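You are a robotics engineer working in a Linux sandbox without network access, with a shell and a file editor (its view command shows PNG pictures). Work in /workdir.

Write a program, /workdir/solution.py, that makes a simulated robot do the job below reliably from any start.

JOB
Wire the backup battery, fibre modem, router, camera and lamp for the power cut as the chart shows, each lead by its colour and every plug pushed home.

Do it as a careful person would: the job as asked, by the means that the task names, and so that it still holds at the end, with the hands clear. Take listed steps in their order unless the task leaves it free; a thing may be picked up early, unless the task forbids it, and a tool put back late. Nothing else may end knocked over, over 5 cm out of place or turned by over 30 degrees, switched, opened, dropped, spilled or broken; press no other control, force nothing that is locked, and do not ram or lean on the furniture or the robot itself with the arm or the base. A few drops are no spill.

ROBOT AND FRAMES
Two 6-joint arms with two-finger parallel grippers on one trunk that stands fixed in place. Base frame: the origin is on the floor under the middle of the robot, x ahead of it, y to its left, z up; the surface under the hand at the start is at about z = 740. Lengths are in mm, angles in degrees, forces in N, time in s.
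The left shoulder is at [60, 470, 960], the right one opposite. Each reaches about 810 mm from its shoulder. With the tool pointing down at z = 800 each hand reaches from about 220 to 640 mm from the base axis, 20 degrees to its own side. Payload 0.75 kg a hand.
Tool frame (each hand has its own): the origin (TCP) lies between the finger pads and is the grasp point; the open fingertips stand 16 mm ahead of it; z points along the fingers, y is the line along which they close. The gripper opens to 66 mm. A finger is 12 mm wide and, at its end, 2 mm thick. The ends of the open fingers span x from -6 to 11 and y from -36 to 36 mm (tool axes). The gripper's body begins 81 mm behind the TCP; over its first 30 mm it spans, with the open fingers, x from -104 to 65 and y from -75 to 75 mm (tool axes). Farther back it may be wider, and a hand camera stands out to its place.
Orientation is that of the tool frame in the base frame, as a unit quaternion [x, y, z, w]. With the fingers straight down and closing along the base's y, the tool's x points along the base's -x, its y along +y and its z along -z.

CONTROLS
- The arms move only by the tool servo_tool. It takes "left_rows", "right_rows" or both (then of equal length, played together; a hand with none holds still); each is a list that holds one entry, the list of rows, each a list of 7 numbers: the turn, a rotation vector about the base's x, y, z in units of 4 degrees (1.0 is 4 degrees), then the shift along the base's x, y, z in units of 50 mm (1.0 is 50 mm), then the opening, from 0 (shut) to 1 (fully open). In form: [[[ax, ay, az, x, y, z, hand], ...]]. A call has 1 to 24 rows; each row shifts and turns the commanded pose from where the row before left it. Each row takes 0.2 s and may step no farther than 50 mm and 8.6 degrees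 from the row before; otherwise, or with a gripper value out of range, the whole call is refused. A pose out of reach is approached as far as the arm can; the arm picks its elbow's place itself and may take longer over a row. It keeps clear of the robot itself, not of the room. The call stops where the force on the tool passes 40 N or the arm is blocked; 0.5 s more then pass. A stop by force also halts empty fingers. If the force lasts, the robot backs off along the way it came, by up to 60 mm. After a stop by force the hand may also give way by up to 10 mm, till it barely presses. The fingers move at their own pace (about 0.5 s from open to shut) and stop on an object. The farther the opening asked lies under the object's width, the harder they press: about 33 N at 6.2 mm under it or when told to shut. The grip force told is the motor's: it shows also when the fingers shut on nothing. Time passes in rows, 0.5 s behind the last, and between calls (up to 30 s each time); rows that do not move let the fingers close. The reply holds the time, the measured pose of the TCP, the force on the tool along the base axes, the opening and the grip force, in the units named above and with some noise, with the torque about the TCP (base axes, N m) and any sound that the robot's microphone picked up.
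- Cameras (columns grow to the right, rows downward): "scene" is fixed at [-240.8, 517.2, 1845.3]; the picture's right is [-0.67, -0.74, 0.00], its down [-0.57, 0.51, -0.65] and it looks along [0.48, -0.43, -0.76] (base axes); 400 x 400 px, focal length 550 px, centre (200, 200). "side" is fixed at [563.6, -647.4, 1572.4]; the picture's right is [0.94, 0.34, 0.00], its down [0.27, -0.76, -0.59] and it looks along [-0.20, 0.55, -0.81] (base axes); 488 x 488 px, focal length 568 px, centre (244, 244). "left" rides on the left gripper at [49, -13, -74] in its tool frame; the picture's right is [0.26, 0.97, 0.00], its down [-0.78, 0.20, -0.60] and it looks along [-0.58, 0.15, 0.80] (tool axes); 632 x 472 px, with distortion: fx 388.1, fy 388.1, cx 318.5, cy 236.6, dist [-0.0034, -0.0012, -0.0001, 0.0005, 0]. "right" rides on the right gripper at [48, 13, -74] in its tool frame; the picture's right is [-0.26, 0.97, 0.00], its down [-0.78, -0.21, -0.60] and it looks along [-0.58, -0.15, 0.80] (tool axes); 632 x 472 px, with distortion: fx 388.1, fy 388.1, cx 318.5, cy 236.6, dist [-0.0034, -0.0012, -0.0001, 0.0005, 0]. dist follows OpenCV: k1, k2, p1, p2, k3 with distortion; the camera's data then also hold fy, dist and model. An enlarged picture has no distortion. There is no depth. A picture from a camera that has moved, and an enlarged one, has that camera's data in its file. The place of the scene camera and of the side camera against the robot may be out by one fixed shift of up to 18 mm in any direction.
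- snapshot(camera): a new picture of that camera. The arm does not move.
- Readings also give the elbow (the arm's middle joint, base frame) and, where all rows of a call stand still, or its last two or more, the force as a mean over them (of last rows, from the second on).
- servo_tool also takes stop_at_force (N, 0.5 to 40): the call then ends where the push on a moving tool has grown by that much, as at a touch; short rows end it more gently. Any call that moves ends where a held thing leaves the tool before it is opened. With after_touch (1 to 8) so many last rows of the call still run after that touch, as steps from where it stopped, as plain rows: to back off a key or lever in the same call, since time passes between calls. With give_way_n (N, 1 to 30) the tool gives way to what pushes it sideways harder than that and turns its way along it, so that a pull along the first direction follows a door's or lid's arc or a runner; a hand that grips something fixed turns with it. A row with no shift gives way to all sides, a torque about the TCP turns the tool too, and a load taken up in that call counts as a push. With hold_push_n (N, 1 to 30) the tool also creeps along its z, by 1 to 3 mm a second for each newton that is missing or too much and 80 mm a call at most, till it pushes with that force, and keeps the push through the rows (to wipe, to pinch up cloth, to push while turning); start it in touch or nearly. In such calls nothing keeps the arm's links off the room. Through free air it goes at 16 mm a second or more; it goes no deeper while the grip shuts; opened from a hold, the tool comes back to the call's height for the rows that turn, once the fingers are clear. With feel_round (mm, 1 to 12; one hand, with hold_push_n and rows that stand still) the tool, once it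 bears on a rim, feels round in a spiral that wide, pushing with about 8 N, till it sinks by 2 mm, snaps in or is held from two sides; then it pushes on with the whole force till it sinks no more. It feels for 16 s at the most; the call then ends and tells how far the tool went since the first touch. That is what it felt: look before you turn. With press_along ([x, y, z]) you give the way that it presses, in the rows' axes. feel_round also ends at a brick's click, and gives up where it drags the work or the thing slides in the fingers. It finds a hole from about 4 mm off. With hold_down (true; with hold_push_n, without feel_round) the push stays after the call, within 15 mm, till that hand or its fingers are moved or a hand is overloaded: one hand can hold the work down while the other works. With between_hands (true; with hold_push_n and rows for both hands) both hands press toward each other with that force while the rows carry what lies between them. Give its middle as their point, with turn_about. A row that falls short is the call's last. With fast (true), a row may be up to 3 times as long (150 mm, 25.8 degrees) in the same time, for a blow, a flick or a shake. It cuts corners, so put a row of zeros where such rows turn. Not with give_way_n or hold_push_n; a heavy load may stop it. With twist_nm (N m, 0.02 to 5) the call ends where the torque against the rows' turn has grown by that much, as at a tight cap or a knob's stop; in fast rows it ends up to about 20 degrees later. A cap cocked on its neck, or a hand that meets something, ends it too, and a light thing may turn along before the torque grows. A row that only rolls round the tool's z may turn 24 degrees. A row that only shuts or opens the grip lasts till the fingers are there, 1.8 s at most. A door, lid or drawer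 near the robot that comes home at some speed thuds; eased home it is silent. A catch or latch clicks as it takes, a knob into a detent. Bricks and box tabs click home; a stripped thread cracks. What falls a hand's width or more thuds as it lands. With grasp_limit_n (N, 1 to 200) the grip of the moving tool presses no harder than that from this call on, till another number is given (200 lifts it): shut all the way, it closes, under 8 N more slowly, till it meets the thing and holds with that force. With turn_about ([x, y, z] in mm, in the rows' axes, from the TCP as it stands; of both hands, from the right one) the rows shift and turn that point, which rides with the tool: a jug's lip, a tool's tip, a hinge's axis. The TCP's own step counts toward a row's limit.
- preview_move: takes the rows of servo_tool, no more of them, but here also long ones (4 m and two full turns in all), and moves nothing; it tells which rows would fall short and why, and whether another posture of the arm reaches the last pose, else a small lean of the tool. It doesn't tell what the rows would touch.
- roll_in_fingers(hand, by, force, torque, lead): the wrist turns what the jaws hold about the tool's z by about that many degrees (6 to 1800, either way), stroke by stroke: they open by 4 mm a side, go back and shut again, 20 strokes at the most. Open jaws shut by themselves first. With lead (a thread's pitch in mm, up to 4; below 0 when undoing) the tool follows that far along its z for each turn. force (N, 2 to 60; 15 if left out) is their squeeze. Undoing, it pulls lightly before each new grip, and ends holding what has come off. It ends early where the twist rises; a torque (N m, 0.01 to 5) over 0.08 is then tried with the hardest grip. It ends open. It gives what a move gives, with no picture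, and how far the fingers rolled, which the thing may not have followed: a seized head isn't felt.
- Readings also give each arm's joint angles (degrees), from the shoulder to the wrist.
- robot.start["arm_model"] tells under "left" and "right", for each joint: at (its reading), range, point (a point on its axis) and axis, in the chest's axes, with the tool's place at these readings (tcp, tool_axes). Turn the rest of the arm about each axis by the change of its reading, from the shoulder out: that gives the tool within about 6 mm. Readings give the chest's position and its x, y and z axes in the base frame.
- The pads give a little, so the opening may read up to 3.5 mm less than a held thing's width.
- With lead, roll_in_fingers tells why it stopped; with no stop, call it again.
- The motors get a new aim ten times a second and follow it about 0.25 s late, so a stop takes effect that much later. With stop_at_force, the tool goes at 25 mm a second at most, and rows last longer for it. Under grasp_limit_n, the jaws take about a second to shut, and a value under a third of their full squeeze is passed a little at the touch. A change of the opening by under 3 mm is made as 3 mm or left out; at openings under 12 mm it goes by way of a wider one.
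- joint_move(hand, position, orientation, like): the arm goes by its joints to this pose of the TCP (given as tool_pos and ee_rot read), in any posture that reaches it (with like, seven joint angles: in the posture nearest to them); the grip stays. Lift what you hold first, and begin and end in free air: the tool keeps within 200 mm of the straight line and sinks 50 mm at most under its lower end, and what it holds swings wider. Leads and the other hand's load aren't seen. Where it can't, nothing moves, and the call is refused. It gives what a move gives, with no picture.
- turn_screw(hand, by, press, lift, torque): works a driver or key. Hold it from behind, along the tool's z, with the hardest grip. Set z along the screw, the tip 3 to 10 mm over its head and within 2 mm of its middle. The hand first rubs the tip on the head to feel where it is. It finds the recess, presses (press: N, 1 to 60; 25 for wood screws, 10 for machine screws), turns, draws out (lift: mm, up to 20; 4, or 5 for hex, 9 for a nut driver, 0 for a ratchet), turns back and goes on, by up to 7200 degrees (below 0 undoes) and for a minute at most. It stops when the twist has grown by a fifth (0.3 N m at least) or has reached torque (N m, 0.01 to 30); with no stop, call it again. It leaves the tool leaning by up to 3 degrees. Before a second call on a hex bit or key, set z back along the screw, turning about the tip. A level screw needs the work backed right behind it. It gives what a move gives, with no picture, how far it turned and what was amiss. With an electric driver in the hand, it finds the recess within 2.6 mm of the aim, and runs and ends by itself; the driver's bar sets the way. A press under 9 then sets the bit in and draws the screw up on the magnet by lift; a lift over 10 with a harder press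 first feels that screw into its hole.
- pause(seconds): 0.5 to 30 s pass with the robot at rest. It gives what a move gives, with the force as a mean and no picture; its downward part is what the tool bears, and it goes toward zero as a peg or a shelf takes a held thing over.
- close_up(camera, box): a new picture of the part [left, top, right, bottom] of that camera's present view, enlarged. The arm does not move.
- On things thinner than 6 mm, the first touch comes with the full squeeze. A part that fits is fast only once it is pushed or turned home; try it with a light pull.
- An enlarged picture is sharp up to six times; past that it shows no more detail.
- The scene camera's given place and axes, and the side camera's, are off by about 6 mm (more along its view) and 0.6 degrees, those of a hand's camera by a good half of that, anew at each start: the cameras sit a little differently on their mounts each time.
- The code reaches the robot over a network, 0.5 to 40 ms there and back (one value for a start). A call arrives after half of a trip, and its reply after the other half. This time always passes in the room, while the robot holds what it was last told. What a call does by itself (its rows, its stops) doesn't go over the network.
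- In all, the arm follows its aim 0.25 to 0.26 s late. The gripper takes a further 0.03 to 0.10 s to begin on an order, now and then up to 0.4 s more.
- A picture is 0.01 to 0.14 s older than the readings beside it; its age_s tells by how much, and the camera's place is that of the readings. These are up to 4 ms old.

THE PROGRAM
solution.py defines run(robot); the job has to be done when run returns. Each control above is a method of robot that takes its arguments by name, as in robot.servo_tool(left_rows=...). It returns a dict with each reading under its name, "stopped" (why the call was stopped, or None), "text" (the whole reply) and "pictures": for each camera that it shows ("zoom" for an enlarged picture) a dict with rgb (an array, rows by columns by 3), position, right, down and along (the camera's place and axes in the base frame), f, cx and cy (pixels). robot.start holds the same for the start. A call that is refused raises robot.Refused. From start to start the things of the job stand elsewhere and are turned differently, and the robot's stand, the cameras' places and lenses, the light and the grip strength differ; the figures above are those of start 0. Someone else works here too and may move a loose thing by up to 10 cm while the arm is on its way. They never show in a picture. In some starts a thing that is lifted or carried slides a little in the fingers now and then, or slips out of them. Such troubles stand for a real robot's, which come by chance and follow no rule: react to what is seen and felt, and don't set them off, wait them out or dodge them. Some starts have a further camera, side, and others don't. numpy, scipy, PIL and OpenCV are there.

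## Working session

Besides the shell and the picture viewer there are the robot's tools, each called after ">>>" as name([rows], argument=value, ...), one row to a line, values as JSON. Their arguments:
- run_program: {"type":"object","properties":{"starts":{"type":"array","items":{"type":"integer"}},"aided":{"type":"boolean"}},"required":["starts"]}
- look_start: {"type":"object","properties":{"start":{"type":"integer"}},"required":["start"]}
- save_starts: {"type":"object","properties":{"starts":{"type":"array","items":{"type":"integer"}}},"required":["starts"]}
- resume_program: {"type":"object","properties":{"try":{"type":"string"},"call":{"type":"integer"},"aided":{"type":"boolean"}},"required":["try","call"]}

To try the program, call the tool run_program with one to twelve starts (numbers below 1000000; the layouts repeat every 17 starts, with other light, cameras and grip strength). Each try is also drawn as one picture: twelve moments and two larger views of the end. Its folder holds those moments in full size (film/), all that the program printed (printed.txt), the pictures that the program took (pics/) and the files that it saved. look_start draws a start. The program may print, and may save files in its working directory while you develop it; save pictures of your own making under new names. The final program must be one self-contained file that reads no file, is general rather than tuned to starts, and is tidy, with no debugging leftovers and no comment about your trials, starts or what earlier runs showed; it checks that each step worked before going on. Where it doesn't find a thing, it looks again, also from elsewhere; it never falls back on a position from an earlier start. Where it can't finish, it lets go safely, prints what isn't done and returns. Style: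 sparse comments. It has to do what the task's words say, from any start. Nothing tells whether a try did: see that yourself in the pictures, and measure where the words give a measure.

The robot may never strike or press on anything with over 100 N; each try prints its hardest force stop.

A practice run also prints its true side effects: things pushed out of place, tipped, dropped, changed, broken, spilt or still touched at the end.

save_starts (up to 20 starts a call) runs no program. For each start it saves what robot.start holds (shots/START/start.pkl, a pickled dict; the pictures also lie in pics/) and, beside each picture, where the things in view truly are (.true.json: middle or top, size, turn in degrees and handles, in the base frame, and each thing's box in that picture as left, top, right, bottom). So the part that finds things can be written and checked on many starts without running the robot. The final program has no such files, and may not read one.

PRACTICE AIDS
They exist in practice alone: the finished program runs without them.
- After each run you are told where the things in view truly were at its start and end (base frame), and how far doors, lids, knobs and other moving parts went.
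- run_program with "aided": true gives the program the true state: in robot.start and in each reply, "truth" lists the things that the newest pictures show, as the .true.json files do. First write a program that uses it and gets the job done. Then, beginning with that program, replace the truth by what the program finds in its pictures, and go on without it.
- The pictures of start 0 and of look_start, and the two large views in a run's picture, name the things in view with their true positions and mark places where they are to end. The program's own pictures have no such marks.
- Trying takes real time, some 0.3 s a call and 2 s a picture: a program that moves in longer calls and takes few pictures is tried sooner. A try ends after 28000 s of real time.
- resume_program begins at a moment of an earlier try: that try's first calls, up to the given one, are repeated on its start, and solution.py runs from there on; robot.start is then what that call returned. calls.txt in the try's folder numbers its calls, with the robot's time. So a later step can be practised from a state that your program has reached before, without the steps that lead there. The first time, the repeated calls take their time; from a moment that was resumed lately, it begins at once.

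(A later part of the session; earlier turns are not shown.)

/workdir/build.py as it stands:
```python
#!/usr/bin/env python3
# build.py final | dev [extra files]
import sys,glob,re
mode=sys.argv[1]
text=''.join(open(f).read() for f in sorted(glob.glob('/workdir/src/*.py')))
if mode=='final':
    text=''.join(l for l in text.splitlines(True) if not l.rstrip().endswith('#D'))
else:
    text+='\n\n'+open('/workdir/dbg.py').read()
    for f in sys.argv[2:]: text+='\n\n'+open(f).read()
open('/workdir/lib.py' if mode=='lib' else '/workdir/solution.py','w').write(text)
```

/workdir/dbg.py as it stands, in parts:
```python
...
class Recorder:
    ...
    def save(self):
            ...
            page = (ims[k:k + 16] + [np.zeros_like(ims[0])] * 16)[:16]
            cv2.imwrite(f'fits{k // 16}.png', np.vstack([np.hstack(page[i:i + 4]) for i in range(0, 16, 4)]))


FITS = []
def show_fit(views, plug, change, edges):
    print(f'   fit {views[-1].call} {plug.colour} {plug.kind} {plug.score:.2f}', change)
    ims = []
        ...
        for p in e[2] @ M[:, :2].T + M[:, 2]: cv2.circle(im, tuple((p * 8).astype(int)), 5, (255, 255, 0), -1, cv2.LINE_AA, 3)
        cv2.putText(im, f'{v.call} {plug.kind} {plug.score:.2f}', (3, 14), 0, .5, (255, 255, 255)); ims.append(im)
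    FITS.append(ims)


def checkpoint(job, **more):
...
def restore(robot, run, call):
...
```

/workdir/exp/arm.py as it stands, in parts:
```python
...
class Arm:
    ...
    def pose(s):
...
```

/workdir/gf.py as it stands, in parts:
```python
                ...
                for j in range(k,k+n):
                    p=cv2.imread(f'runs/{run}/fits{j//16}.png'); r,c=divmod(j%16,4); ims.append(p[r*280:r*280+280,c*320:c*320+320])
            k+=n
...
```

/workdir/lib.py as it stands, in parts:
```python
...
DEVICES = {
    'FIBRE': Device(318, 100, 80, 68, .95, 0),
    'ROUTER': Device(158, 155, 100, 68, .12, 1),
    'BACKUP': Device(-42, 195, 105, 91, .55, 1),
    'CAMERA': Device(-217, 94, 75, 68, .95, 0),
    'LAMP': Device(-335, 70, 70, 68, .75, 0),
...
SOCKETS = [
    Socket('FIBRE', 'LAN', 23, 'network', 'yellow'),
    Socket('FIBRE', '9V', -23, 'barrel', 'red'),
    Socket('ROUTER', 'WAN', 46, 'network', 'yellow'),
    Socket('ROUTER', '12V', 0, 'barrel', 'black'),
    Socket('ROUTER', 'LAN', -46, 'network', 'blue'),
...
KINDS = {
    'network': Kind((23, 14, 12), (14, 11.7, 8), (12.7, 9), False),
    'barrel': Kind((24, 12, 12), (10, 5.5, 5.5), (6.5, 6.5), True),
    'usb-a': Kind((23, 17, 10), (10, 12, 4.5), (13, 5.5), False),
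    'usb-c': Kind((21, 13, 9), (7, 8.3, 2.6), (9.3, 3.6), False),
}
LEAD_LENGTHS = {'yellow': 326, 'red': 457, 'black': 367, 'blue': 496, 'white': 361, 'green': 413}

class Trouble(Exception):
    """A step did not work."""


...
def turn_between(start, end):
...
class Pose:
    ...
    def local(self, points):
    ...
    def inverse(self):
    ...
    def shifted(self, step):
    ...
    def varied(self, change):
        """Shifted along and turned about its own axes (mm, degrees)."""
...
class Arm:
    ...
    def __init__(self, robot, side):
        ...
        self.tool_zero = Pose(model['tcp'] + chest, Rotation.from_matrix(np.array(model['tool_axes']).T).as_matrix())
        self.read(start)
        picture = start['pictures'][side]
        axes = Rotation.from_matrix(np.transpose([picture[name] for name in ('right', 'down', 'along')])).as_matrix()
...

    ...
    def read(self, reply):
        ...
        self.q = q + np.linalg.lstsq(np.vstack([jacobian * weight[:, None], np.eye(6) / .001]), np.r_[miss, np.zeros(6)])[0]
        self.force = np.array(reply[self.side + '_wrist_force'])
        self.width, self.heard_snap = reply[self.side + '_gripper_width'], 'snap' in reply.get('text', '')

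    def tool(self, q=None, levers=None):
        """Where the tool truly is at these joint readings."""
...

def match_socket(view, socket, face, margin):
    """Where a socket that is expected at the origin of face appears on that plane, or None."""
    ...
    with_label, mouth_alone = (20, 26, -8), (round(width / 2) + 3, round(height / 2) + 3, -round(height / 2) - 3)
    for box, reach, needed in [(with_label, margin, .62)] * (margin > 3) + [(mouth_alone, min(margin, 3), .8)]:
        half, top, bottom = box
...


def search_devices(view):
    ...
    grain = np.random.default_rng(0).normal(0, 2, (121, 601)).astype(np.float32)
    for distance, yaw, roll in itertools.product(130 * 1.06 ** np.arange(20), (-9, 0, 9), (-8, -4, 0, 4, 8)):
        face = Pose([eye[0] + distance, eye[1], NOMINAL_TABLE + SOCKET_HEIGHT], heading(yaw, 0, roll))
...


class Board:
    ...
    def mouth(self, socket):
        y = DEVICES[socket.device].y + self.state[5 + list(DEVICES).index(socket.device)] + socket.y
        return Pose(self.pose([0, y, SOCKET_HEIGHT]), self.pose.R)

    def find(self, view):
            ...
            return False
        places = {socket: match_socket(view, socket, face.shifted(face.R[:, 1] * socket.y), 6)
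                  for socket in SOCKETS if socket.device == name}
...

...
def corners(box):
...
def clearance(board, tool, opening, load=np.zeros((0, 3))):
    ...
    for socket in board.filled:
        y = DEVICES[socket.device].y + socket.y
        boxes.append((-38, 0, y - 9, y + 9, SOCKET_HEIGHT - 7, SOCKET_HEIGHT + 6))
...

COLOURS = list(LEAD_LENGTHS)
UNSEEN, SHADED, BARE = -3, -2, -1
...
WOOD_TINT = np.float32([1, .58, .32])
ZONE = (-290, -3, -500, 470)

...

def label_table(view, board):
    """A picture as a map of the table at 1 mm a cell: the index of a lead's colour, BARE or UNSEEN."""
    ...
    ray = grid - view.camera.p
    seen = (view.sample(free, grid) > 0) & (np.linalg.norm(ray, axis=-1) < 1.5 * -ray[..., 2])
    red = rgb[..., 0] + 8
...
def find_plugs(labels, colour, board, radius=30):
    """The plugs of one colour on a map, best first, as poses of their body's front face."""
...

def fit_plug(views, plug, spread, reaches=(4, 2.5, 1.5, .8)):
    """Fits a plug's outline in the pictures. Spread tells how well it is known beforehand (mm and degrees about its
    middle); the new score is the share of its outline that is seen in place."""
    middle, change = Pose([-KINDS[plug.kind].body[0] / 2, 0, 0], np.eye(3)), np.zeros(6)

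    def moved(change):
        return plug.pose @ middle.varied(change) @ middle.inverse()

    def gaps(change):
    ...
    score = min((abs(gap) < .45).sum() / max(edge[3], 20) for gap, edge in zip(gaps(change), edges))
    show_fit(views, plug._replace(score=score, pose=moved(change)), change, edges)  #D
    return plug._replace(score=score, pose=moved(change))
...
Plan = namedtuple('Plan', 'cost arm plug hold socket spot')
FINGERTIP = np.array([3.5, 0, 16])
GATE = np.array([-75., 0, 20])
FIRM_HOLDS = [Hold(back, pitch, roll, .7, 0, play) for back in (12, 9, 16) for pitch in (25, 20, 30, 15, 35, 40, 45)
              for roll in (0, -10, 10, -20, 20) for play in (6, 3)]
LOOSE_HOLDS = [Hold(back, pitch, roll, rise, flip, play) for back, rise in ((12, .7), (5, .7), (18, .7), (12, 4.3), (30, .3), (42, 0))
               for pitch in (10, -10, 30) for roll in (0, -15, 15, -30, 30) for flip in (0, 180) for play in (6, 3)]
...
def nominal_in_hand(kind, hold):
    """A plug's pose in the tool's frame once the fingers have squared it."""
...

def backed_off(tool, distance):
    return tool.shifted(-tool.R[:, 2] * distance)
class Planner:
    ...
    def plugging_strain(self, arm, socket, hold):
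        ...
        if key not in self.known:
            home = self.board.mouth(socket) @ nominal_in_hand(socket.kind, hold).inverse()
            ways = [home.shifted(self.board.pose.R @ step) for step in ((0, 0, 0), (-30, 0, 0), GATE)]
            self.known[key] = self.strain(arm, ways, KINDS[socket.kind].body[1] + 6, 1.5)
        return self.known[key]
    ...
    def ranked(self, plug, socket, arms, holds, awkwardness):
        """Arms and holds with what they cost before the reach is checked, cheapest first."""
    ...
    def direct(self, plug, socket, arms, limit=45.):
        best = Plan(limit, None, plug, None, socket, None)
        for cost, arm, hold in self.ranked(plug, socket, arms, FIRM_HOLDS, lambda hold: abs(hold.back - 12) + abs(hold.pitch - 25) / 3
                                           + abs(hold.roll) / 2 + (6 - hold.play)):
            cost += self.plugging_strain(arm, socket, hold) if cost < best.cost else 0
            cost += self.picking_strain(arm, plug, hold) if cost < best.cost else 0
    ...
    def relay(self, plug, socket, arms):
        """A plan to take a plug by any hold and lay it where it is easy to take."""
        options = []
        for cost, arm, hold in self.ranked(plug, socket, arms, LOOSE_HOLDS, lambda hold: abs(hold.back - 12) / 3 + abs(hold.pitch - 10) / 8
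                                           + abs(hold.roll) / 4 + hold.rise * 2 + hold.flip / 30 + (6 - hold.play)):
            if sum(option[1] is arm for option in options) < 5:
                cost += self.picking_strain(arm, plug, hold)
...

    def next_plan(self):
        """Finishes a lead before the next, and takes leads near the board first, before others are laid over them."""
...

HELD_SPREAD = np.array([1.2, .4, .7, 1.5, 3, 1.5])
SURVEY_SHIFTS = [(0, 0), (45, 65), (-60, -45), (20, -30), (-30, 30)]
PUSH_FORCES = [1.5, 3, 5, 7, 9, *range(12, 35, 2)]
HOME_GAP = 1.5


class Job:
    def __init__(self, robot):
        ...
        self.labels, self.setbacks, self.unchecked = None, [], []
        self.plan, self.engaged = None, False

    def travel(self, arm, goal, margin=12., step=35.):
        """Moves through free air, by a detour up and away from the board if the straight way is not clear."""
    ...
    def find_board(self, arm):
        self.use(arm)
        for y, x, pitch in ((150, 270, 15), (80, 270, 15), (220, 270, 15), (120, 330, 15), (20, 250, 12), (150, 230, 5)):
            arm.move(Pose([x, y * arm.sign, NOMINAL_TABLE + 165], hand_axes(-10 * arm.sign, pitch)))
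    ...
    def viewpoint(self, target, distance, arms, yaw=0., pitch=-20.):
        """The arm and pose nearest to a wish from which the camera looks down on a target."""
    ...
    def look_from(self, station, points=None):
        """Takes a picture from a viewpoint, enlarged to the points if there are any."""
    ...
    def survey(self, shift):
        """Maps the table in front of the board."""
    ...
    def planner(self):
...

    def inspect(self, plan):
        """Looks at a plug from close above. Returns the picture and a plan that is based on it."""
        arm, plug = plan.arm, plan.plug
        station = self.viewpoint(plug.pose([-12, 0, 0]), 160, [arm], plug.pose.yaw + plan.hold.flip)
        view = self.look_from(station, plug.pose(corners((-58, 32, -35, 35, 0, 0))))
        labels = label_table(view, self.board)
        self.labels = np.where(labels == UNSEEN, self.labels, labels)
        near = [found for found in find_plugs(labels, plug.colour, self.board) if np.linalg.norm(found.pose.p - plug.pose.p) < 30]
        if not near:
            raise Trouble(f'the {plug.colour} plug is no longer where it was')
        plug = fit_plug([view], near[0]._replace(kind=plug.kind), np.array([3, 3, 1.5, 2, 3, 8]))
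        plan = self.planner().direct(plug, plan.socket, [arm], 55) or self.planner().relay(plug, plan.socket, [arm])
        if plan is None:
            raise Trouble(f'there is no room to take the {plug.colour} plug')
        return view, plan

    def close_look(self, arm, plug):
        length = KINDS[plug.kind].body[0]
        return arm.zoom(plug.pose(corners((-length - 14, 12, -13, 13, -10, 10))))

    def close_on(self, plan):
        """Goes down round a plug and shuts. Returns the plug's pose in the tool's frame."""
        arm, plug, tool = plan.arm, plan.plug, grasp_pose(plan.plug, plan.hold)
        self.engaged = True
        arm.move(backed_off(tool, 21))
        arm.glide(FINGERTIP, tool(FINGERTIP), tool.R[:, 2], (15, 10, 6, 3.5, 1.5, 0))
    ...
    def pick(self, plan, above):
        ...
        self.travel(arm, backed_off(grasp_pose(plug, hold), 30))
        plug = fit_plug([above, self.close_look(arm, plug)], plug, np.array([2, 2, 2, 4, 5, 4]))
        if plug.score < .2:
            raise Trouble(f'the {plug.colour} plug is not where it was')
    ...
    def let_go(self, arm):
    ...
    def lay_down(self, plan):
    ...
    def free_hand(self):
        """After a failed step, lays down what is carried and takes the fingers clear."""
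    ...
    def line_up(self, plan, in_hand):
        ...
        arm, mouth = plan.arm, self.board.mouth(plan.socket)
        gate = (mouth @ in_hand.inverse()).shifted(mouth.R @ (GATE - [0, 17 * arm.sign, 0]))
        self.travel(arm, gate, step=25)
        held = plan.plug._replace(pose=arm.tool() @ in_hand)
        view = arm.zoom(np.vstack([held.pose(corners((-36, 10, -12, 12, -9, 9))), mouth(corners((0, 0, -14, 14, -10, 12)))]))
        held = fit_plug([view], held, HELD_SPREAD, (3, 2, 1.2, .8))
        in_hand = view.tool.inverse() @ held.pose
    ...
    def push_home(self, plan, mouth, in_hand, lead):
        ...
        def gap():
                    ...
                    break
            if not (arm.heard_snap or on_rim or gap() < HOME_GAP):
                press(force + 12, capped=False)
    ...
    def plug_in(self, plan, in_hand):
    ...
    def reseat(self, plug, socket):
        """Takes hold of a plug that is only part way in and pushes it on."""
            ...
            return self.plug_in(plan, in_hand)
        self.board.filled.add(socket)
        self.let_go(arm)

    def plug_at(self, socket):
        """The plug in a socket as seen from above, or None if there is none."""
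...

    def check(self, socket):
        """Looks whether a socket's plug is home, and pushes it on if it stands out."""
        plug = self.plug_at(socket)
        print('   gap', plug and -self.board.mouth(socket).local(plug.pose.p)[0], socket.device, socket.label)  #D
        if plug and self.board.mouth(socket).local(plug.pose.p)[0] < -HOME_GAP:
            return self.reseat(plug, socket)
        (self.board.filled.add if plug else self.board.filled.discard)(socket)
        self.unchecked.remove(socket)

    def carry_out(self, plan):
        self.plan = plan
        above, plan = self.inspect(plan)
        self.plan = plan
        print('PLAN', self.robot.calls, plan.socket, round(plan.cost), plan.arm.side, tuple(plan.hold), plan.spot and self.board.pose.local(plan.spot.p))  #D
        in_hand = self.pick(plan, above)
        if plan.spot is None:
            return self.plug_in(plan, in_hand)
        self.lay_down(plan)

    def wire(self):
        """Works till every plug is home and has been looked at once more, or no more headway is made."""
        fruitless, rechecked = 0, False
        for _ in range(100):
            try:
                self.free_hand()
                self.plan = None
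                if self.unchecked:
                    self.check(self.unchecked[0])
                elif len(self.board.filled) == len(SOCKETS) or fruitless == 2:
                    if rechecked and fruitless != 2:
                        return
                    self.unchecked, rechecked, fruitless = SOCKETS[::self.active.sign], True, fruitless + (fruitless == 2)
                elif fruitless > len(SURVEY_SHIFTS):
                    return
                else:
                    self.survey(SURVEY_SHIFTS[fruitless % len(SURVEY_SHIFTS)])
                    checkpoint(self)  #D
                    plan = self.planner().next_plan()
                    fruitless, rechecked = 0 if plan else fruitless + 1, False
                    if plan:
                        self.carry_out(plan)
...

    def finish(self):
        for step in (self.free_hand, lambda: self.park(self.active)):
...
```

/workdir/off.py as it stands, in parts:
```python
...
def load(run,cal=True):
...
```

View /workdir/v/a.png

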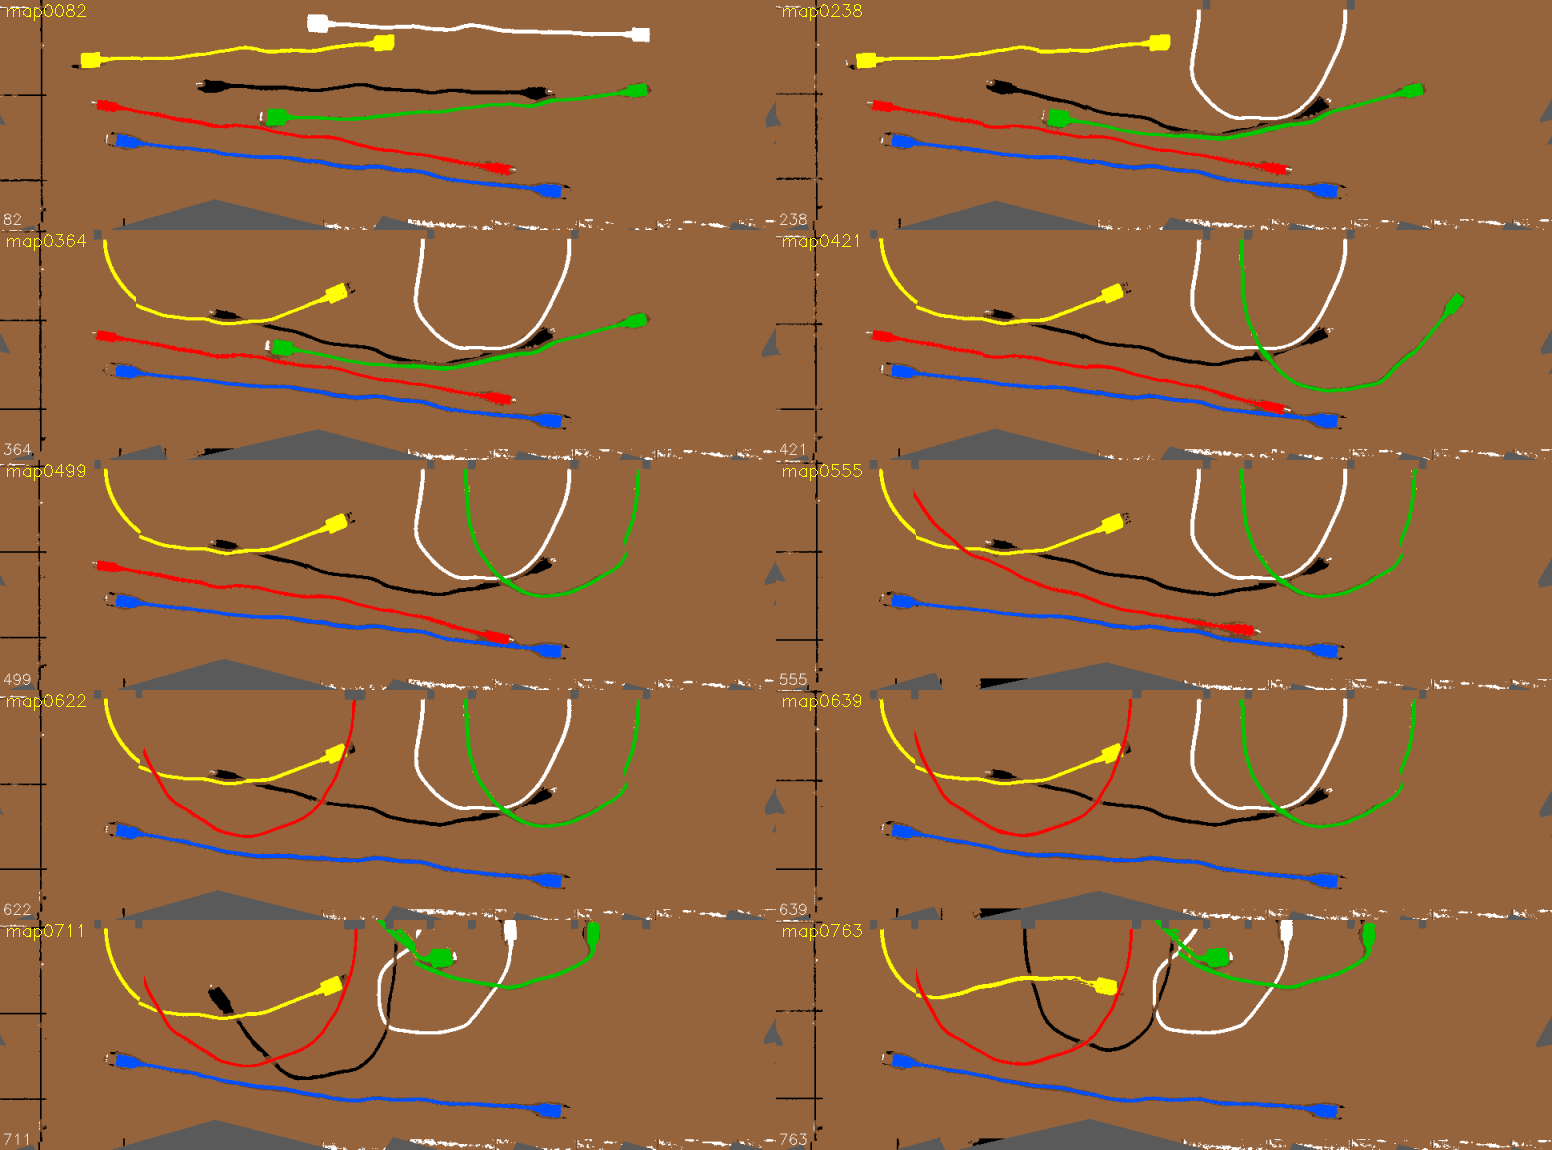

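```bash
cd /workdir && cp -r src src_old2 && python3 - <<'EOF'
import re
def sub(f,a,b):
    t=open(f).read(); assert t.count(a)==1,(f,a,t.count(a)); open(f,'w').write(t.replace(a,b))
A,B,C,D,E,F,G=[f'src/{n}.py' for n in 'a_base b_arm c_board d_space e_table f_plan g_job'.split()]
sub(A,'''

class Trouble''','''

def place_of(socket):
    return DEVICES[socket.device].y + socket.y


class Trouble''')
sub(D,"y = DEVICES[socket.device].y + socket.y","y = place_of(socket)")
sub(C,"y = DEVICES[socket.device].y + self.state[5 + list(DEVICES).index(socket.device)] + socket.y","y = place_of(socket) + self.state[5 + list(DEVICES).index(socket.device)]")
sub(C,"def match_socket(view, socket, face, margin):","def match_socket(view, socket, face, margin, likeness=.8):")
sub(C,"(mouth_alone, min(margin, 3), .8)]","(mouth_alone, min(margin, 3), likeness)]")
sub(C,"(-9, 0, 9), (-8","(-9, -4.5, 0, 4.5, 9), (-8")
sub(C,"face.shifted(face.R[:, 1] * socket.y), 6)","face.shifted(face.R[:, 1] * socket.y), 6, .68)")
sub(B,"        self.read(start)\n","        self.heard_pop = False\n        self.read(start)\n")
sub(B,"""'snap' in reply.get('text', '')
""","""'snap' in sounds
        self.heard_pop |= 'pop' in sounds
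""")
sub(B,"        self.force = np.array(","        sounds = reply.get('text', '').partition('heard:')[2]\n        self.force = np.array(")
sub(E,"def label_table(view, board):","def label_table(view, board, most_slant=1.5):")
sub(E,"< 1.5 * -ray[..., 2])","< most_slant * -ray[..., 2])")
sub(E,'''def fit_plug(views, plug, spread, reaches=(4, 2.5, 1.5, .8)):
    """Fits a plug's outline in the pictures. Spread tells how well it is known beforehand (mm and degrees about its
    middle); the new score is the share of its outline that is seen in place."""
    middle, change = Pose([-KINDS[plug.kind].body[0] / 2, 0, 0], np.eye(3)), np.zeros(6)

    def moved(change):
        return plug.pose @ middle.varied(change) @ middle.inverse()
''','''def fit_plug(views, plug, spread, reaches=(4, 2.5, 1.5, .8), first_change=np.zeros(6)):
    """Fits a plug's outline in the pictures. Spread tells how well it is known beforehand (mm and degrees about its
    middle); the new score is the share of its outline that is seen in place."""
    middle, change = Pose([-KINDS[plug.kind].body[0] / 2, 0, 0], np.eye(3)), np.zeros(6)

    def moved(change):
        return plug.pose @ middle.varied(first_change + change) @ middle.inverse()
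''')
sub(E,"change, edges)  #D","first_change + change, edges)  #D")
open(E,'a').write('''

def fit_held(view, plug):
    """Fits a plug between the fingers, where it may sit askew or have slid."""
    changes = [(shift, 0, 0, 0, pitch, 0) for shift, pitch in ((0, 0), (3, 0), (-3, 0), (0, 10), (0, -10))]
    changes[1:1] = [(0, 0, 0, roll, 0, 0) for roll in (6, -6, 12, -12, 18, -18) if not KINDS[plug.kind].round]
    best = plug._replace(score=-1)
    for change in changes:
        if best.score < .8:
            other = fit_plug([view], plug, HELD_SPREAD, (3, 2, 1.2, .8), np.array(change))
            best = other if other.score > best.score + .06 else best
    return best
''')
sub(E,"ZONE = (","HELD_SPREAD = np.array([1.2, .4, .7, 2, 3, 1.5])\nZONE = (")
sub(G,"HELD_SPREAD = np.array([1.2, .4, .7, 1.5, 3, 1.5])\n","")
sub(G,"HOME_GAP = 1.5\n","HOME_GAP_FELT, HOME_GAP_SEEN = 1.5, 2.2\n")
t=open(G).read().replace("gap() < HOME_GAP","gap() < HOME_GAP_FELT").replace("< -HOME_GAP:","< -HOME_GAP_SEEN:"); open(G,'w').write(t)
sub(G,"held = fit_plug([view], held, HELD_SPREAD, (3, 2, 1.2, .8))","held = fit_held(view, held)\n        print('   held', round(held.score, 2), in_hand.local(view.tool.local(held.pose.p)), np.degrees(turn_between(np.eye(3), in_hand.R.T @ view.tool.R.T @ held.pose.R)))  #D")
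sub(F,"GATE = np.array([-75., 0, 20])\n","")
sub(F,'''def backed_off(''','''def gate_pose(arm, mouth, in_hand):
    """The tool's pose before a socket from which the camera sees its mouth, and the held plug against the bare board."""
    behind, _, above = in_hand.local(arm.mount.p)
    rise = np.clip(75 * (above - 5) / -behind - 26, -5, 20)
    return (mouth @ in_hand.inverse()).shifted(mouth.R @ [-75, -17 * arm.sign, rise])


def backed_off(''')
sub(F,'''            home = self.board.mouth(socket) @ nominal_in_hand(socket.kind, hold).inverse()
            ways = [home.shifted(self.board.pose.R @ step) for step in ((0, 0, 0), (-30, 0, 0), GATE)]
''','''            mouth, in_hand = self.board.mouth(socket), nominal_in_hand(socket.kind, hold)
            home = mouth @ in_hand.inverse()
            ways = [home, home.shifted(mouth.R[:, 0] * -30), gate_pose(arm, mouth, in_hand)]
''')
sub(G,'''        gate = (mouth @ in_hand.inverse()).shifted(mouth.R @ (GATE - [0, 17 * arm.sign, 0]))
        self.travel(arm, gate, step=25)
''','''        self.travel(arm, gate_pose(arm, mouth, in_hand), step=25)
''')
sub(F,'''        best = Plan(limit, None, plug, None, socket, None)
        for cost, arm, hold in self.ranked(plug, socket, arms, FIRM_HOLDS, lambda hold: abs(hold.back - 12) + abs(hold.pitch - 25) / 3
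                                           + abs(hold.roll) / 2 + (6 - hold.play)):
''','''        """A plan to take a plug straight to its socket."""
        def awkwardness(hold):
            return abs(hold.back - 12) + abs(hold.pitch - 25) / 3 + abs(hold.roll) * (1.2 if 'usb' in plug.kind else .5) + 6 - hold.play

        best = Plan(limit, None, plug, None, socket, None)
        for cost, arm, hold in self.ranked(plug, socket, arms, FIRM_HOLDS, awkwardness):
''')
sub(F,'''        options = []
        for cost, arm, hold in self.ranked(plug, socket, arms, LOOSE_HOLDS, lambda hold: abs(hold.back - 12) / 3 + abs(hold.pitch - 10) / 8
                                           + abs(hold.roll) / 4 + hold.rise * 2 + hold.flip / 30 + (6 - hold.play)):
''','''        def awkwardness(hold):
            return abs(hold.back - 12) / 3 + abs(hold.pitch - 10) / 8 + abs(hold.roll) / 4 + hold.rise * 2 + hold.flip / 30 + 6 - hold.play

        options = []
        for cost, arm, hold in self.ranked(plug, socket, arms, LOOSE_HOLDS, awkwardness):
''')
t=open(F).read(); t=t[:t.index("    def next_plan(self):")]+'''    def burial(self, upper, lower):
        """The cost of hanging one lead's loop over a loose one; it is high if that must then be carried away from the loop."""
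        (left, right), (other_left, other_right) = ([place_of(socket) for socket in SOCKETS if socket.colour == colour]
                                                    for colour in (upper, lower))
        depth = int(LEAD_LENGTHS[upper] / 2 - (left - right) / 5)
        covered = self.labels[-depth:, right - 15 - ZONE[2]:left + 15 - ZONE[2]] == COLOURS.index(lower)
        share = min(1, covered.sum() / 300) * np.average(np.linspace(.4, 1.6, depth), weights=covered.sum(1) + 1e-9)
        return share * (60 if max(right - other_left, other_right - left) > 60 else 20)

    def next_plan(self):
        """Finishes a lead before the next, in the order that buries the loose ones least."""
        pairs, begun = self.pairs(), {socket.colour for socket in self.board.filled}
        loose = {plug.colour for plug, _ in pairs}
        burials = {pair: self.burial(*pair) for pair in itertools.permutations(loose, 2)}
        totals = {order: sum(map(burials.get, itertools.combinations(order, 2))) for order in itertools.permutations(loose)}
        options = []
        for plug, socket in pairs:
            plan = self.direct(plug, socket, self.board.arms)
            rank = (min(total for order, total in totals.items() if order[0] == plug.colour) - 100 * (plug.colour in begun)
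                    + (plan.cost if plan else 45) / 4 + 3 * sum(failed.socket == socket for failed in self.setbacks) ** 2
                    + 100 * max(0, .6 - plug.score))
            options.append((rank, plug, socket, plan))
            print(f'   option {socket.device} {socket.label} {plug.colour} {plug.score:.2f}', self.board.pose.local(plug.pose.p)[:2], round(plug.pose.yaw), round(rank), plan and (round(plan.cost), plan.arm.side, tuple(plan.hold)))  #D
        for _, plug, socket, plan in sorted(options, key=lambda option: option[0]):
            plan = plan or self.relay(plug, socket, self.board.arms)
            if plan:
                return plan
        return None
'''; open(F,'w').write(t)

t=open(G).read()
a,b=t.index("    def inspect(self, plan):"),t.index("    def close_look(")
t=t[:a]+'''    def inspect(self, plan):
        """Looks at a plug from close above, if need be from several sides. Returns the picture and a plan that is based on it."""
        arm, expected = plan.arm, plan.plug
        best, plug = None, expected._replace(score=.25)
        for turned, arms in ((0, [arm]), (70, [arm]), (-70, [arm]), (0, self.arms)):
            station = self.viewpoint(expected.pose([-12, 0, 0]), 160, arms, expected.pose.yaw + plan.hold.flip + turned)
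            if station and plug.score < .55:
                view = self.look_from(station, expected.pose(corners((-58, 32, -35, 35, 0, 0))))
                found = find_plugs(label_table(view, self.board, 2.5), plug.colour, self.board)
                for guess in [near for near in found if np.linalg.norm(near.pose.p - expected.pose.p) < 30][:1] + [expected]:
                    fitted = fit_plug([view], guess._replace(kind=plug.kind), np.array([3, 3, 1.5, 3, 3, 8]), (6, 4, 2.5, 1.5, .8))
                    if fitted.score > plug.score + .05:
                        best, plug = view, fitted
        if best is None:
            raise Trouble(f'the {plug.colour} plug is no longer where it was')
        labels = label_table(best, self.board)
        self.labels = np.where(labels == UNSEEN, self.labels, labels)
        plan = self.planner().direct(plug, plan.socket, [arm], 55) or self.planner().relay(plug, plan.socket, [arm])
        if plan is None:
            raise Trouble(f'there is no room to take the {plug.colour} plug')
        return best, plan

'''+t[b:]
a,b=t.index("    def check(self, socket):"),t.index("    def finish(")
t=t[:a]+'''    def check(self, socket):
        """Looks whether a socket's plug is home, and pushes it on if it stands out."""
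        plug = self.plug_at(socket)
        print('   gap', plug and -self.board.mouth(socket).local(plug.pose.p)[0], socket.device, socket.label)  #D
        if plug is None:
            self.board.filled.discard(socket)
        elif self.board.mouth(socket).local(plug.pose.p)[0] < -HOME_GAP_SEEN:
            self.reseat(plug, socket)
        else:
            self.board.filled.add(socket)

    def next_plug(self):
        """Maps the table and moves one plug to its socket or to a better place."""
        self.survey(SURVEY_SHIFTS[self.fruitless % len(SURVEY_SHIFTS)])
        checkpoint(self)  #D
        self.fruitless += 1
        self.plan = self.planner().next_plan()
        if self.plan is None:
            raise Trouble('no loose plug can be taken')
        above, self.plan = self.inspect(self.plan)
        print('PLAN', self.robot.calls, self.plan.socket, round(self.plan.cost), self.plan.arm.side, tuple(self.plan.hold), self.plan.spot and self.board.pose.local(self.plan.spot.p))  #D
        in_hand = self.pick(self.plan, above)
        self.fruitless = 0
        if self.plan.spot is None:
            self.plug_in(self.plan, in_hand)
        else:
            self.lay_down(self.plan)

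    def wire(self):
        """Works till every plug has been seen at home with nothing touched since, or till no more headway is made."""
        for _ in range(MOST_STEPS):
            complete = len(self.board.filled) == len(SOCKETS)
            if self.touched and (complete or self.fruitless > 2 or any(arm.heard_pop for arm in self.arms)):
                self.unchecked, self.touched = SOCKETS[::self.active.sign], False
                for arm in self.arms:
                    arm.heard_pop = False
            if not self.unchecked and (complete or self.fruitless > 15):
                return
            try:
                self.free_hand()
                self.plan = None
                if self.unchecked:
                    self.check(self.unchecked.pop(0))
                else:
                    self.next_plug()
            except (Trouble, self.robot.Refused) as trouble:
                print('TROUBLE', self.robot.calls, end=' ')  #D
                print(trouble)
                self.setbacks += [self.plan] if self.plan else []

'''+t[b:]
open(G,'w').write(t)
sub(G,"        self.plan, self.engaged = None, False\n","        self.plan, self.engaged, self.touched, self.fruitless = None, False, False, 0\n")
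sub(G,"        self.engaged = True\n","        self.engaged = self.touched = True\n")
sub(G,"HOME_GAP_FELT, HOME_GAP_SEEN = 1.5, 2.2\n","HOME_GAP_FELT, HOME_GAP_SEEN = 1.5, 2.2\nMOST_STEPS = 200\n")
sub(G,"        plug = fit_plug([above, self.close_look(arm, plug)], plug, np.array([2, 2, 2, 4, 5, 4]))\n","        views = [above] * (above.arm is arm) + [self.close_look(arm, plug)]\n        plug = fit_plug(views, plug, np.array([2, 2, 2 if above.arm is arm else .7, 4, 5, 4]))\n")
sub(G,"(20, 250, 12), (150, 230, 5)):","(20, 250, 12), (150, 230, 5), (-40, 270, 12)):")
sub(G,"        self.board.filled.add(socket)\n        self.let_go(arm)\n","        self.board.filled.add(socket)\n        self.unchecked.append(socket)\n        self.let_go(arm)\n")
# debug aids
sub('dbg.py',"print(f'   fit {views[-1].call} {plug.colour}","print(f'   fit {views[-1].call} v{len(views)} {plug.colour}")
sub('dbg.py',"f'{v.call} {plug.kind} {plug.score:.2f}'","f'{v.call} {plug.kind} {plug.score:.2f}'")
sub('dbg.py',"cv2.imwrite(f'fits{k // 16}.png'","cv2.imwrite(f'fits{k // 16}.jpg'")
sub('gf.py',"n=int(re.search(r'views(\\d)',l)[1]) if 'views' in l else (2 if L[i-1].startswith('PLAN') else 1)","n=int(l.split()[2][1])")
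sub('gf.py',"fits{j//16}.png","fits{j//16}.jpg")
EOF
grep -h "heard" runs/018_start10/dbg.txt | head -3; grep -h "pop" runs/018_start10/dbg.txt | head
cat > sm.py <<'EOF'
import sys,re,glob
# compact: one line per plan; -a prints all, else only odd ones
ALL='-a' in sys.argv
runs=[r.split('/')[-1] for a in sys.argv[1:] if a!='-a' for r in sorted(glob.glob(f'runs/{a}*' if 'start' not in a else f'runs/{a}'),key=lambda r:int(r.split('start')[1]))]
f=lambda l:[float(x) for x in re.findall(r'-?\d+\.?\d*(?:e-?\d+)?',l)]
for run in runs:
    out=''; push=[]; lines=[]; order=''; gaps=[]; last=None
    def fp():
        global push,out
        if push:
            P=[f(l) for l in push]; L=P[-2] if len(P)>1 else P[-1]
            out+=' F%d x%.1f'%(L[0],L[1]); push=[]
    def flush():
        global out
        fp()
        odd=any(k in out for k in('!!','RELAY','heard','None','held','OUT','nosnap')) or out.count(' F')>1 or out.count(' g')>1
        if out and (ALL or odd): lines.append(out)
        out=''
    fit=None; tail=''
    for l in open(f'runs/{run}/dbg.txt'):
        t=l.strip()
        if t.startswith('push'): push.append(l); continue
        if t.startswith('NOTE'):
            if 'snap' in l: out+='*'
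            elif 'heard' in l: out+=' '+re.search(r'heard[^\']*',l).group(0)
            continue
        fp()
        if t.startswith('fit'):
            w=t.split(); s=float(w[5]); fit=(w[1],max(s,fit[1])) if fit and fit[0]==w[1] else (w[1],s); continue
        if t.startswith('PLAN'):
            flush(); m=re.search(r"PLAN (\d+) Socket\(device='(\w+)', label='([\w ]+)'.*colour='(\w+)'\) (\d+) (\w+) \((.*?)\) (.*)",t)
            out=f'{m[1]} {m[2][:3]} {m[4][:3]} c{m[5]} {m[6][0]} '+m[7].replace(' ','').replace(',0.7,0,',';')+('' if m[8]=='None' else ' RELAY')+' i%d'%(fit[1]*100)
            order+=m[4][0].upper() if m[4]=='blue' else m[4][0]
        elif t.startswith('TROUBLE'): out+=' !! '+t[8:70]; flush()
        elif t.startswith('time'): flush(); tail='t%d calls %s'%(float(t.split()[1]),t.split()[2])
        elif t.startswith(('Trace','nothing','not done','File')) or 'Error' in t: flush(); lines.append(t[:150])
        elif t.startswith('the '): out+=' held-up'
        elif t.startswith('held'): out+=' h%d'%(f(t)[0]*100)+(' roll%d'%f(t)[4] if abs(f(t)[4])>4 else '')
        elif t.startswith('settled'): out+=' s%.1f'%f(t)[0]
        elif t.startswith('grip'): out+=' p%d g%.1f'%(fit[1]*100 if fit else 0,f(t)[0])
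        elif t.startswith('gap'):
            if 'None' in t: out+=' None:'+''.join(t.split()[2:])
            else:
                gaps.append(f(t)[0])
                if gaps[-1]>2.2: out+=' OUT%.1f'%gaps[-1]
    flush()
    print('==',run,order,tail,'gaps %.1f..%.1f'%(min(gaps[-12:]),max(gaps[-12:])) if gaps else ''); 
    for l in lines: print('  ',l)
EOF
./build.py lib && cat > t20.py <<'EOF'
from off import *
import glob
for run in ['018_start9','018_start10','018_start12']:
    ck=sorted(int(f.split('ck')[-1][:-4]) for f in glob.glob(f'runs/{run}/ck*.pkl'))[0]
    class R: start=None; calls=0
    job,_=restore(R(),run,ck); t=time.time(); p=job.planner().next_plan(); print(run,p.socket,time.time()-t)
lib.FITS.clear()
for run,calls in (('018_start10',(150,187,1144)),('018_start12',(233,254))):
    job,V,L=load(run)
    cks=sorted(int(f.split('ck')[-1][:-4]) for f in glob.glob(f'runs/{run}/ck*.pkl'))
    for c in calls:
        class R: start=None; calls=0
        j2,m=restore(R(),run,min(k for k in cks if k>=c)); v=V[c]
        p=m['plan'].plug._replace(pose=v.tool@m['in_hand']); t=time.time(); r=fit_held(v,p); print(c,r.score,time.time()-t)
EOF
python3 t20.py | grep -v option | cut -c1-100
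```

```text
  NOTE 114 222.6 None ['heard: snap']
  NOTE 218 355.4 None ['heard: snap']
  NOTE 272 428.6 None ['heard: snap']
  NOTE 653 969.1 None ['heard: pop']
  NOTE 661 976.4 None ['heard: pop, pop']
018_start9 Socket(device='ROUTER', label='12V', y=0, kind='barrel', colour='black') 1.70466208457946
018_start10 Socket(device='CAMERA', label='5V', y=-23, kind='usb-c', colour='white') 1.7080013751983
018_start12 Socket(device='CAMERA', label='5V', y=-23, kind='usb-c', colour='white') 1.8843252658843
   fit 150 v1 white usb-a 0.52 [-0.1   0.38 -0.59  0.09  1.27  1.34]
   fit 150 v1 white usb-a 0.63 [ 0.18  0.46 -0.44  6.14  1.09  1.43]
   fit 150 v1 white usb-a 0.47 [-0.11  0.3  -0.51 -6.1   1.43  1.1 ]
   fit 150 v1 white usb-a 0.98 [ 0.87  0.4   0.21 15.2   0.43  0.28]
150 0.9767441860465116 0.1760725975036621
   fit 187 v1 white usb-a 0.74 [-0.11  0.3   0.25  1.13 -1.28 -0.82]
   fit 187 v1 white usb-a 0.74 [-0.24  0.13 -0.17  6.9  -1.65 -0.58]
   fit 187 v1 white usb-a 0.63 [ 0.32  0.16  0.16 -5.59 -0.88 -1.49]
   fit 187 v1 white usb-a 0.74 [-0.14  0.07 -0.4  10.31 -2.45 -0.33]
   fit 187 v1 white usb-a 0.53 [  0.32   0.05   0.43 -11.45  -0.63  -1.96]
   fit 187 v1 white usb-a 0.62 [ 0.04  0.14  0.04 17.73 -1.94 -0.74]
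   fit 187 v1 white usb-a 0.40 [  0.62   0.02   0.48 -17.83   0.75  -0.03]
   fit 187 v1 white usb-a 0.53 [ 2.02  0.19 -0.23  0.91 -0.75 -1.64]
   fit 187 v1 white usb-a 0.64 [-1.69  0.35  0.58  0.87 -0.75 -0.52]
   fit 187 v1 white usb-a 0.48 [-0.48  0.47 -0.46  0.32  8.82 -0.42]
   fit 187 v1 white usb-a 0.79 [-0.3   0.15 -0.26  0.28 -9.29  1.03]
187 0.7415730337078652 0.4990236759185791
   fit 1144 v1 green usb-c 0.66 [ 0.33  0.07  0.02  0.57  0.75 -0.11]
   fit 1144 v1 green usb-c 0.72 [0.54 0.13 0.12 5.85 0.43 0.02]
   fit 1144 v1 green usb-c 0.61 [-0.11 -0.07  0.   -5.79  0.29 -0.21]
   fit 1144 v1 green usb-c 0.75 [ 0.27  0.14  0.14 11.7  -0.84  0.66]
   fit 1144 v1 green usb-c 0.54 [ -0.36  -0.21   0.04 -11.46   0.09  -0.65]
   fit 1144 v1 green usb-c 0.58 [-0.14  0.02 -0.11 18.01 -0.22  0.31]
   fit 1144 v1 green usb-c 0.49 [ -0.37  -0.17  -0.01 -17.5    0.14  -0.48]
   fit 1144 v1 green usb-c 0.65 [ 1.61 -0.12 -0.62  0.77  1.36 -0.76]
   fit 1144 v1 green usb-c 0.32 [-2.65 -0.02  0.06 -0.12  0.67  0.59]
   fit 1144 v1 green usb-c 0.43 [-0.04 -0.01  0.02 -0.    8.24 -1.17]
   fit 1144 v1 green usb-c 0.38 [-0.52  0.1  -0.49  0.31 -8.19  0.4 ]
1144 0.7222222222222222 0.3917684555053711
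   fit 233 v1 white usb-c 0.66 [-0.45 -0.16 -0.27 -0.82 -0.79  0.13]
   fit 233 v1 white usb-c 0.51 [ 0.37  0.08 -0.02  5.89  0.15  0.15]
   fit 233 v1 white usb-c 0.80 [-1.02 -0.22 -0.12 -6.52 -0.25 -0.18]
   fit 233 v1 white usb-c 0.49 [-0.31  0.05 -0.22 11.81  0.02  0.51]
   fit 233 v1 white usb-c 1.00 [ -1.12  -0.41   0.05 -12.74   3.17  -0.64]
233 1.0 0.19819211959838867
   fit 254 v1 white usb-c 0.77 [-0.16 -0.13 -0.14 -1.04 -0.65 -0.16]
   fit 254 v1 white usb-c 0.57 [-0.17  0.06 -0.21  5.7   0.25  0.33]
   fit 254 v1 white usb-c 0.91 [-0.37 -0.13  0.09 -6.33  1.38 -0.61]
254 0.9066666666666666 0.15762591361999512
```

```bash
cd /workdir && python3 - <<'EOF'
def sub(f,a,b):
    t=open(f).read(); assert t.count(a)==1,(f,a,t.count(a)); open(f,'w').write(t.replace(a,b))
sub('src/e_table.py','''        if best.score < .8:
            other = fit_plug([view], plug, HELD_SPREAD, (3, 2, 1.2, .8), np.array(change))
''','''        if best.score < .9:
            other = fit_plug([view], plug if change[3] else best, HELD_SPREAD, (3, 2, 1.2, .8), np.array(change))
''')
EOF
./build.py lib; python3 t20.py | grep -v "option\|fit" | cut -c1-100; ./build.py dev exp/full.py
```

```text
018_start9 Socket(device='ROUTER', label='12V', y=0, kind='barrel', colour='black') 2.01221156120300
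018_start10 Socket(device='CAMERA', label='5V', y=-23, kind='usb-c', colour='white') 2.3975894451141
018_start12 Socket(device='CAMERA', label='5V', y=-23, kind='usb-c', colour='white') 2.2145769596099
150 0.9767441860465116 0.22391176223754883
187 0.7415730337078652 0.5753004550933838
1144 0.7222222222222222 0.4221048355102539
233 1.0 0.19719386100769043
254 0.9066666666666666 0.11048173904418945
```

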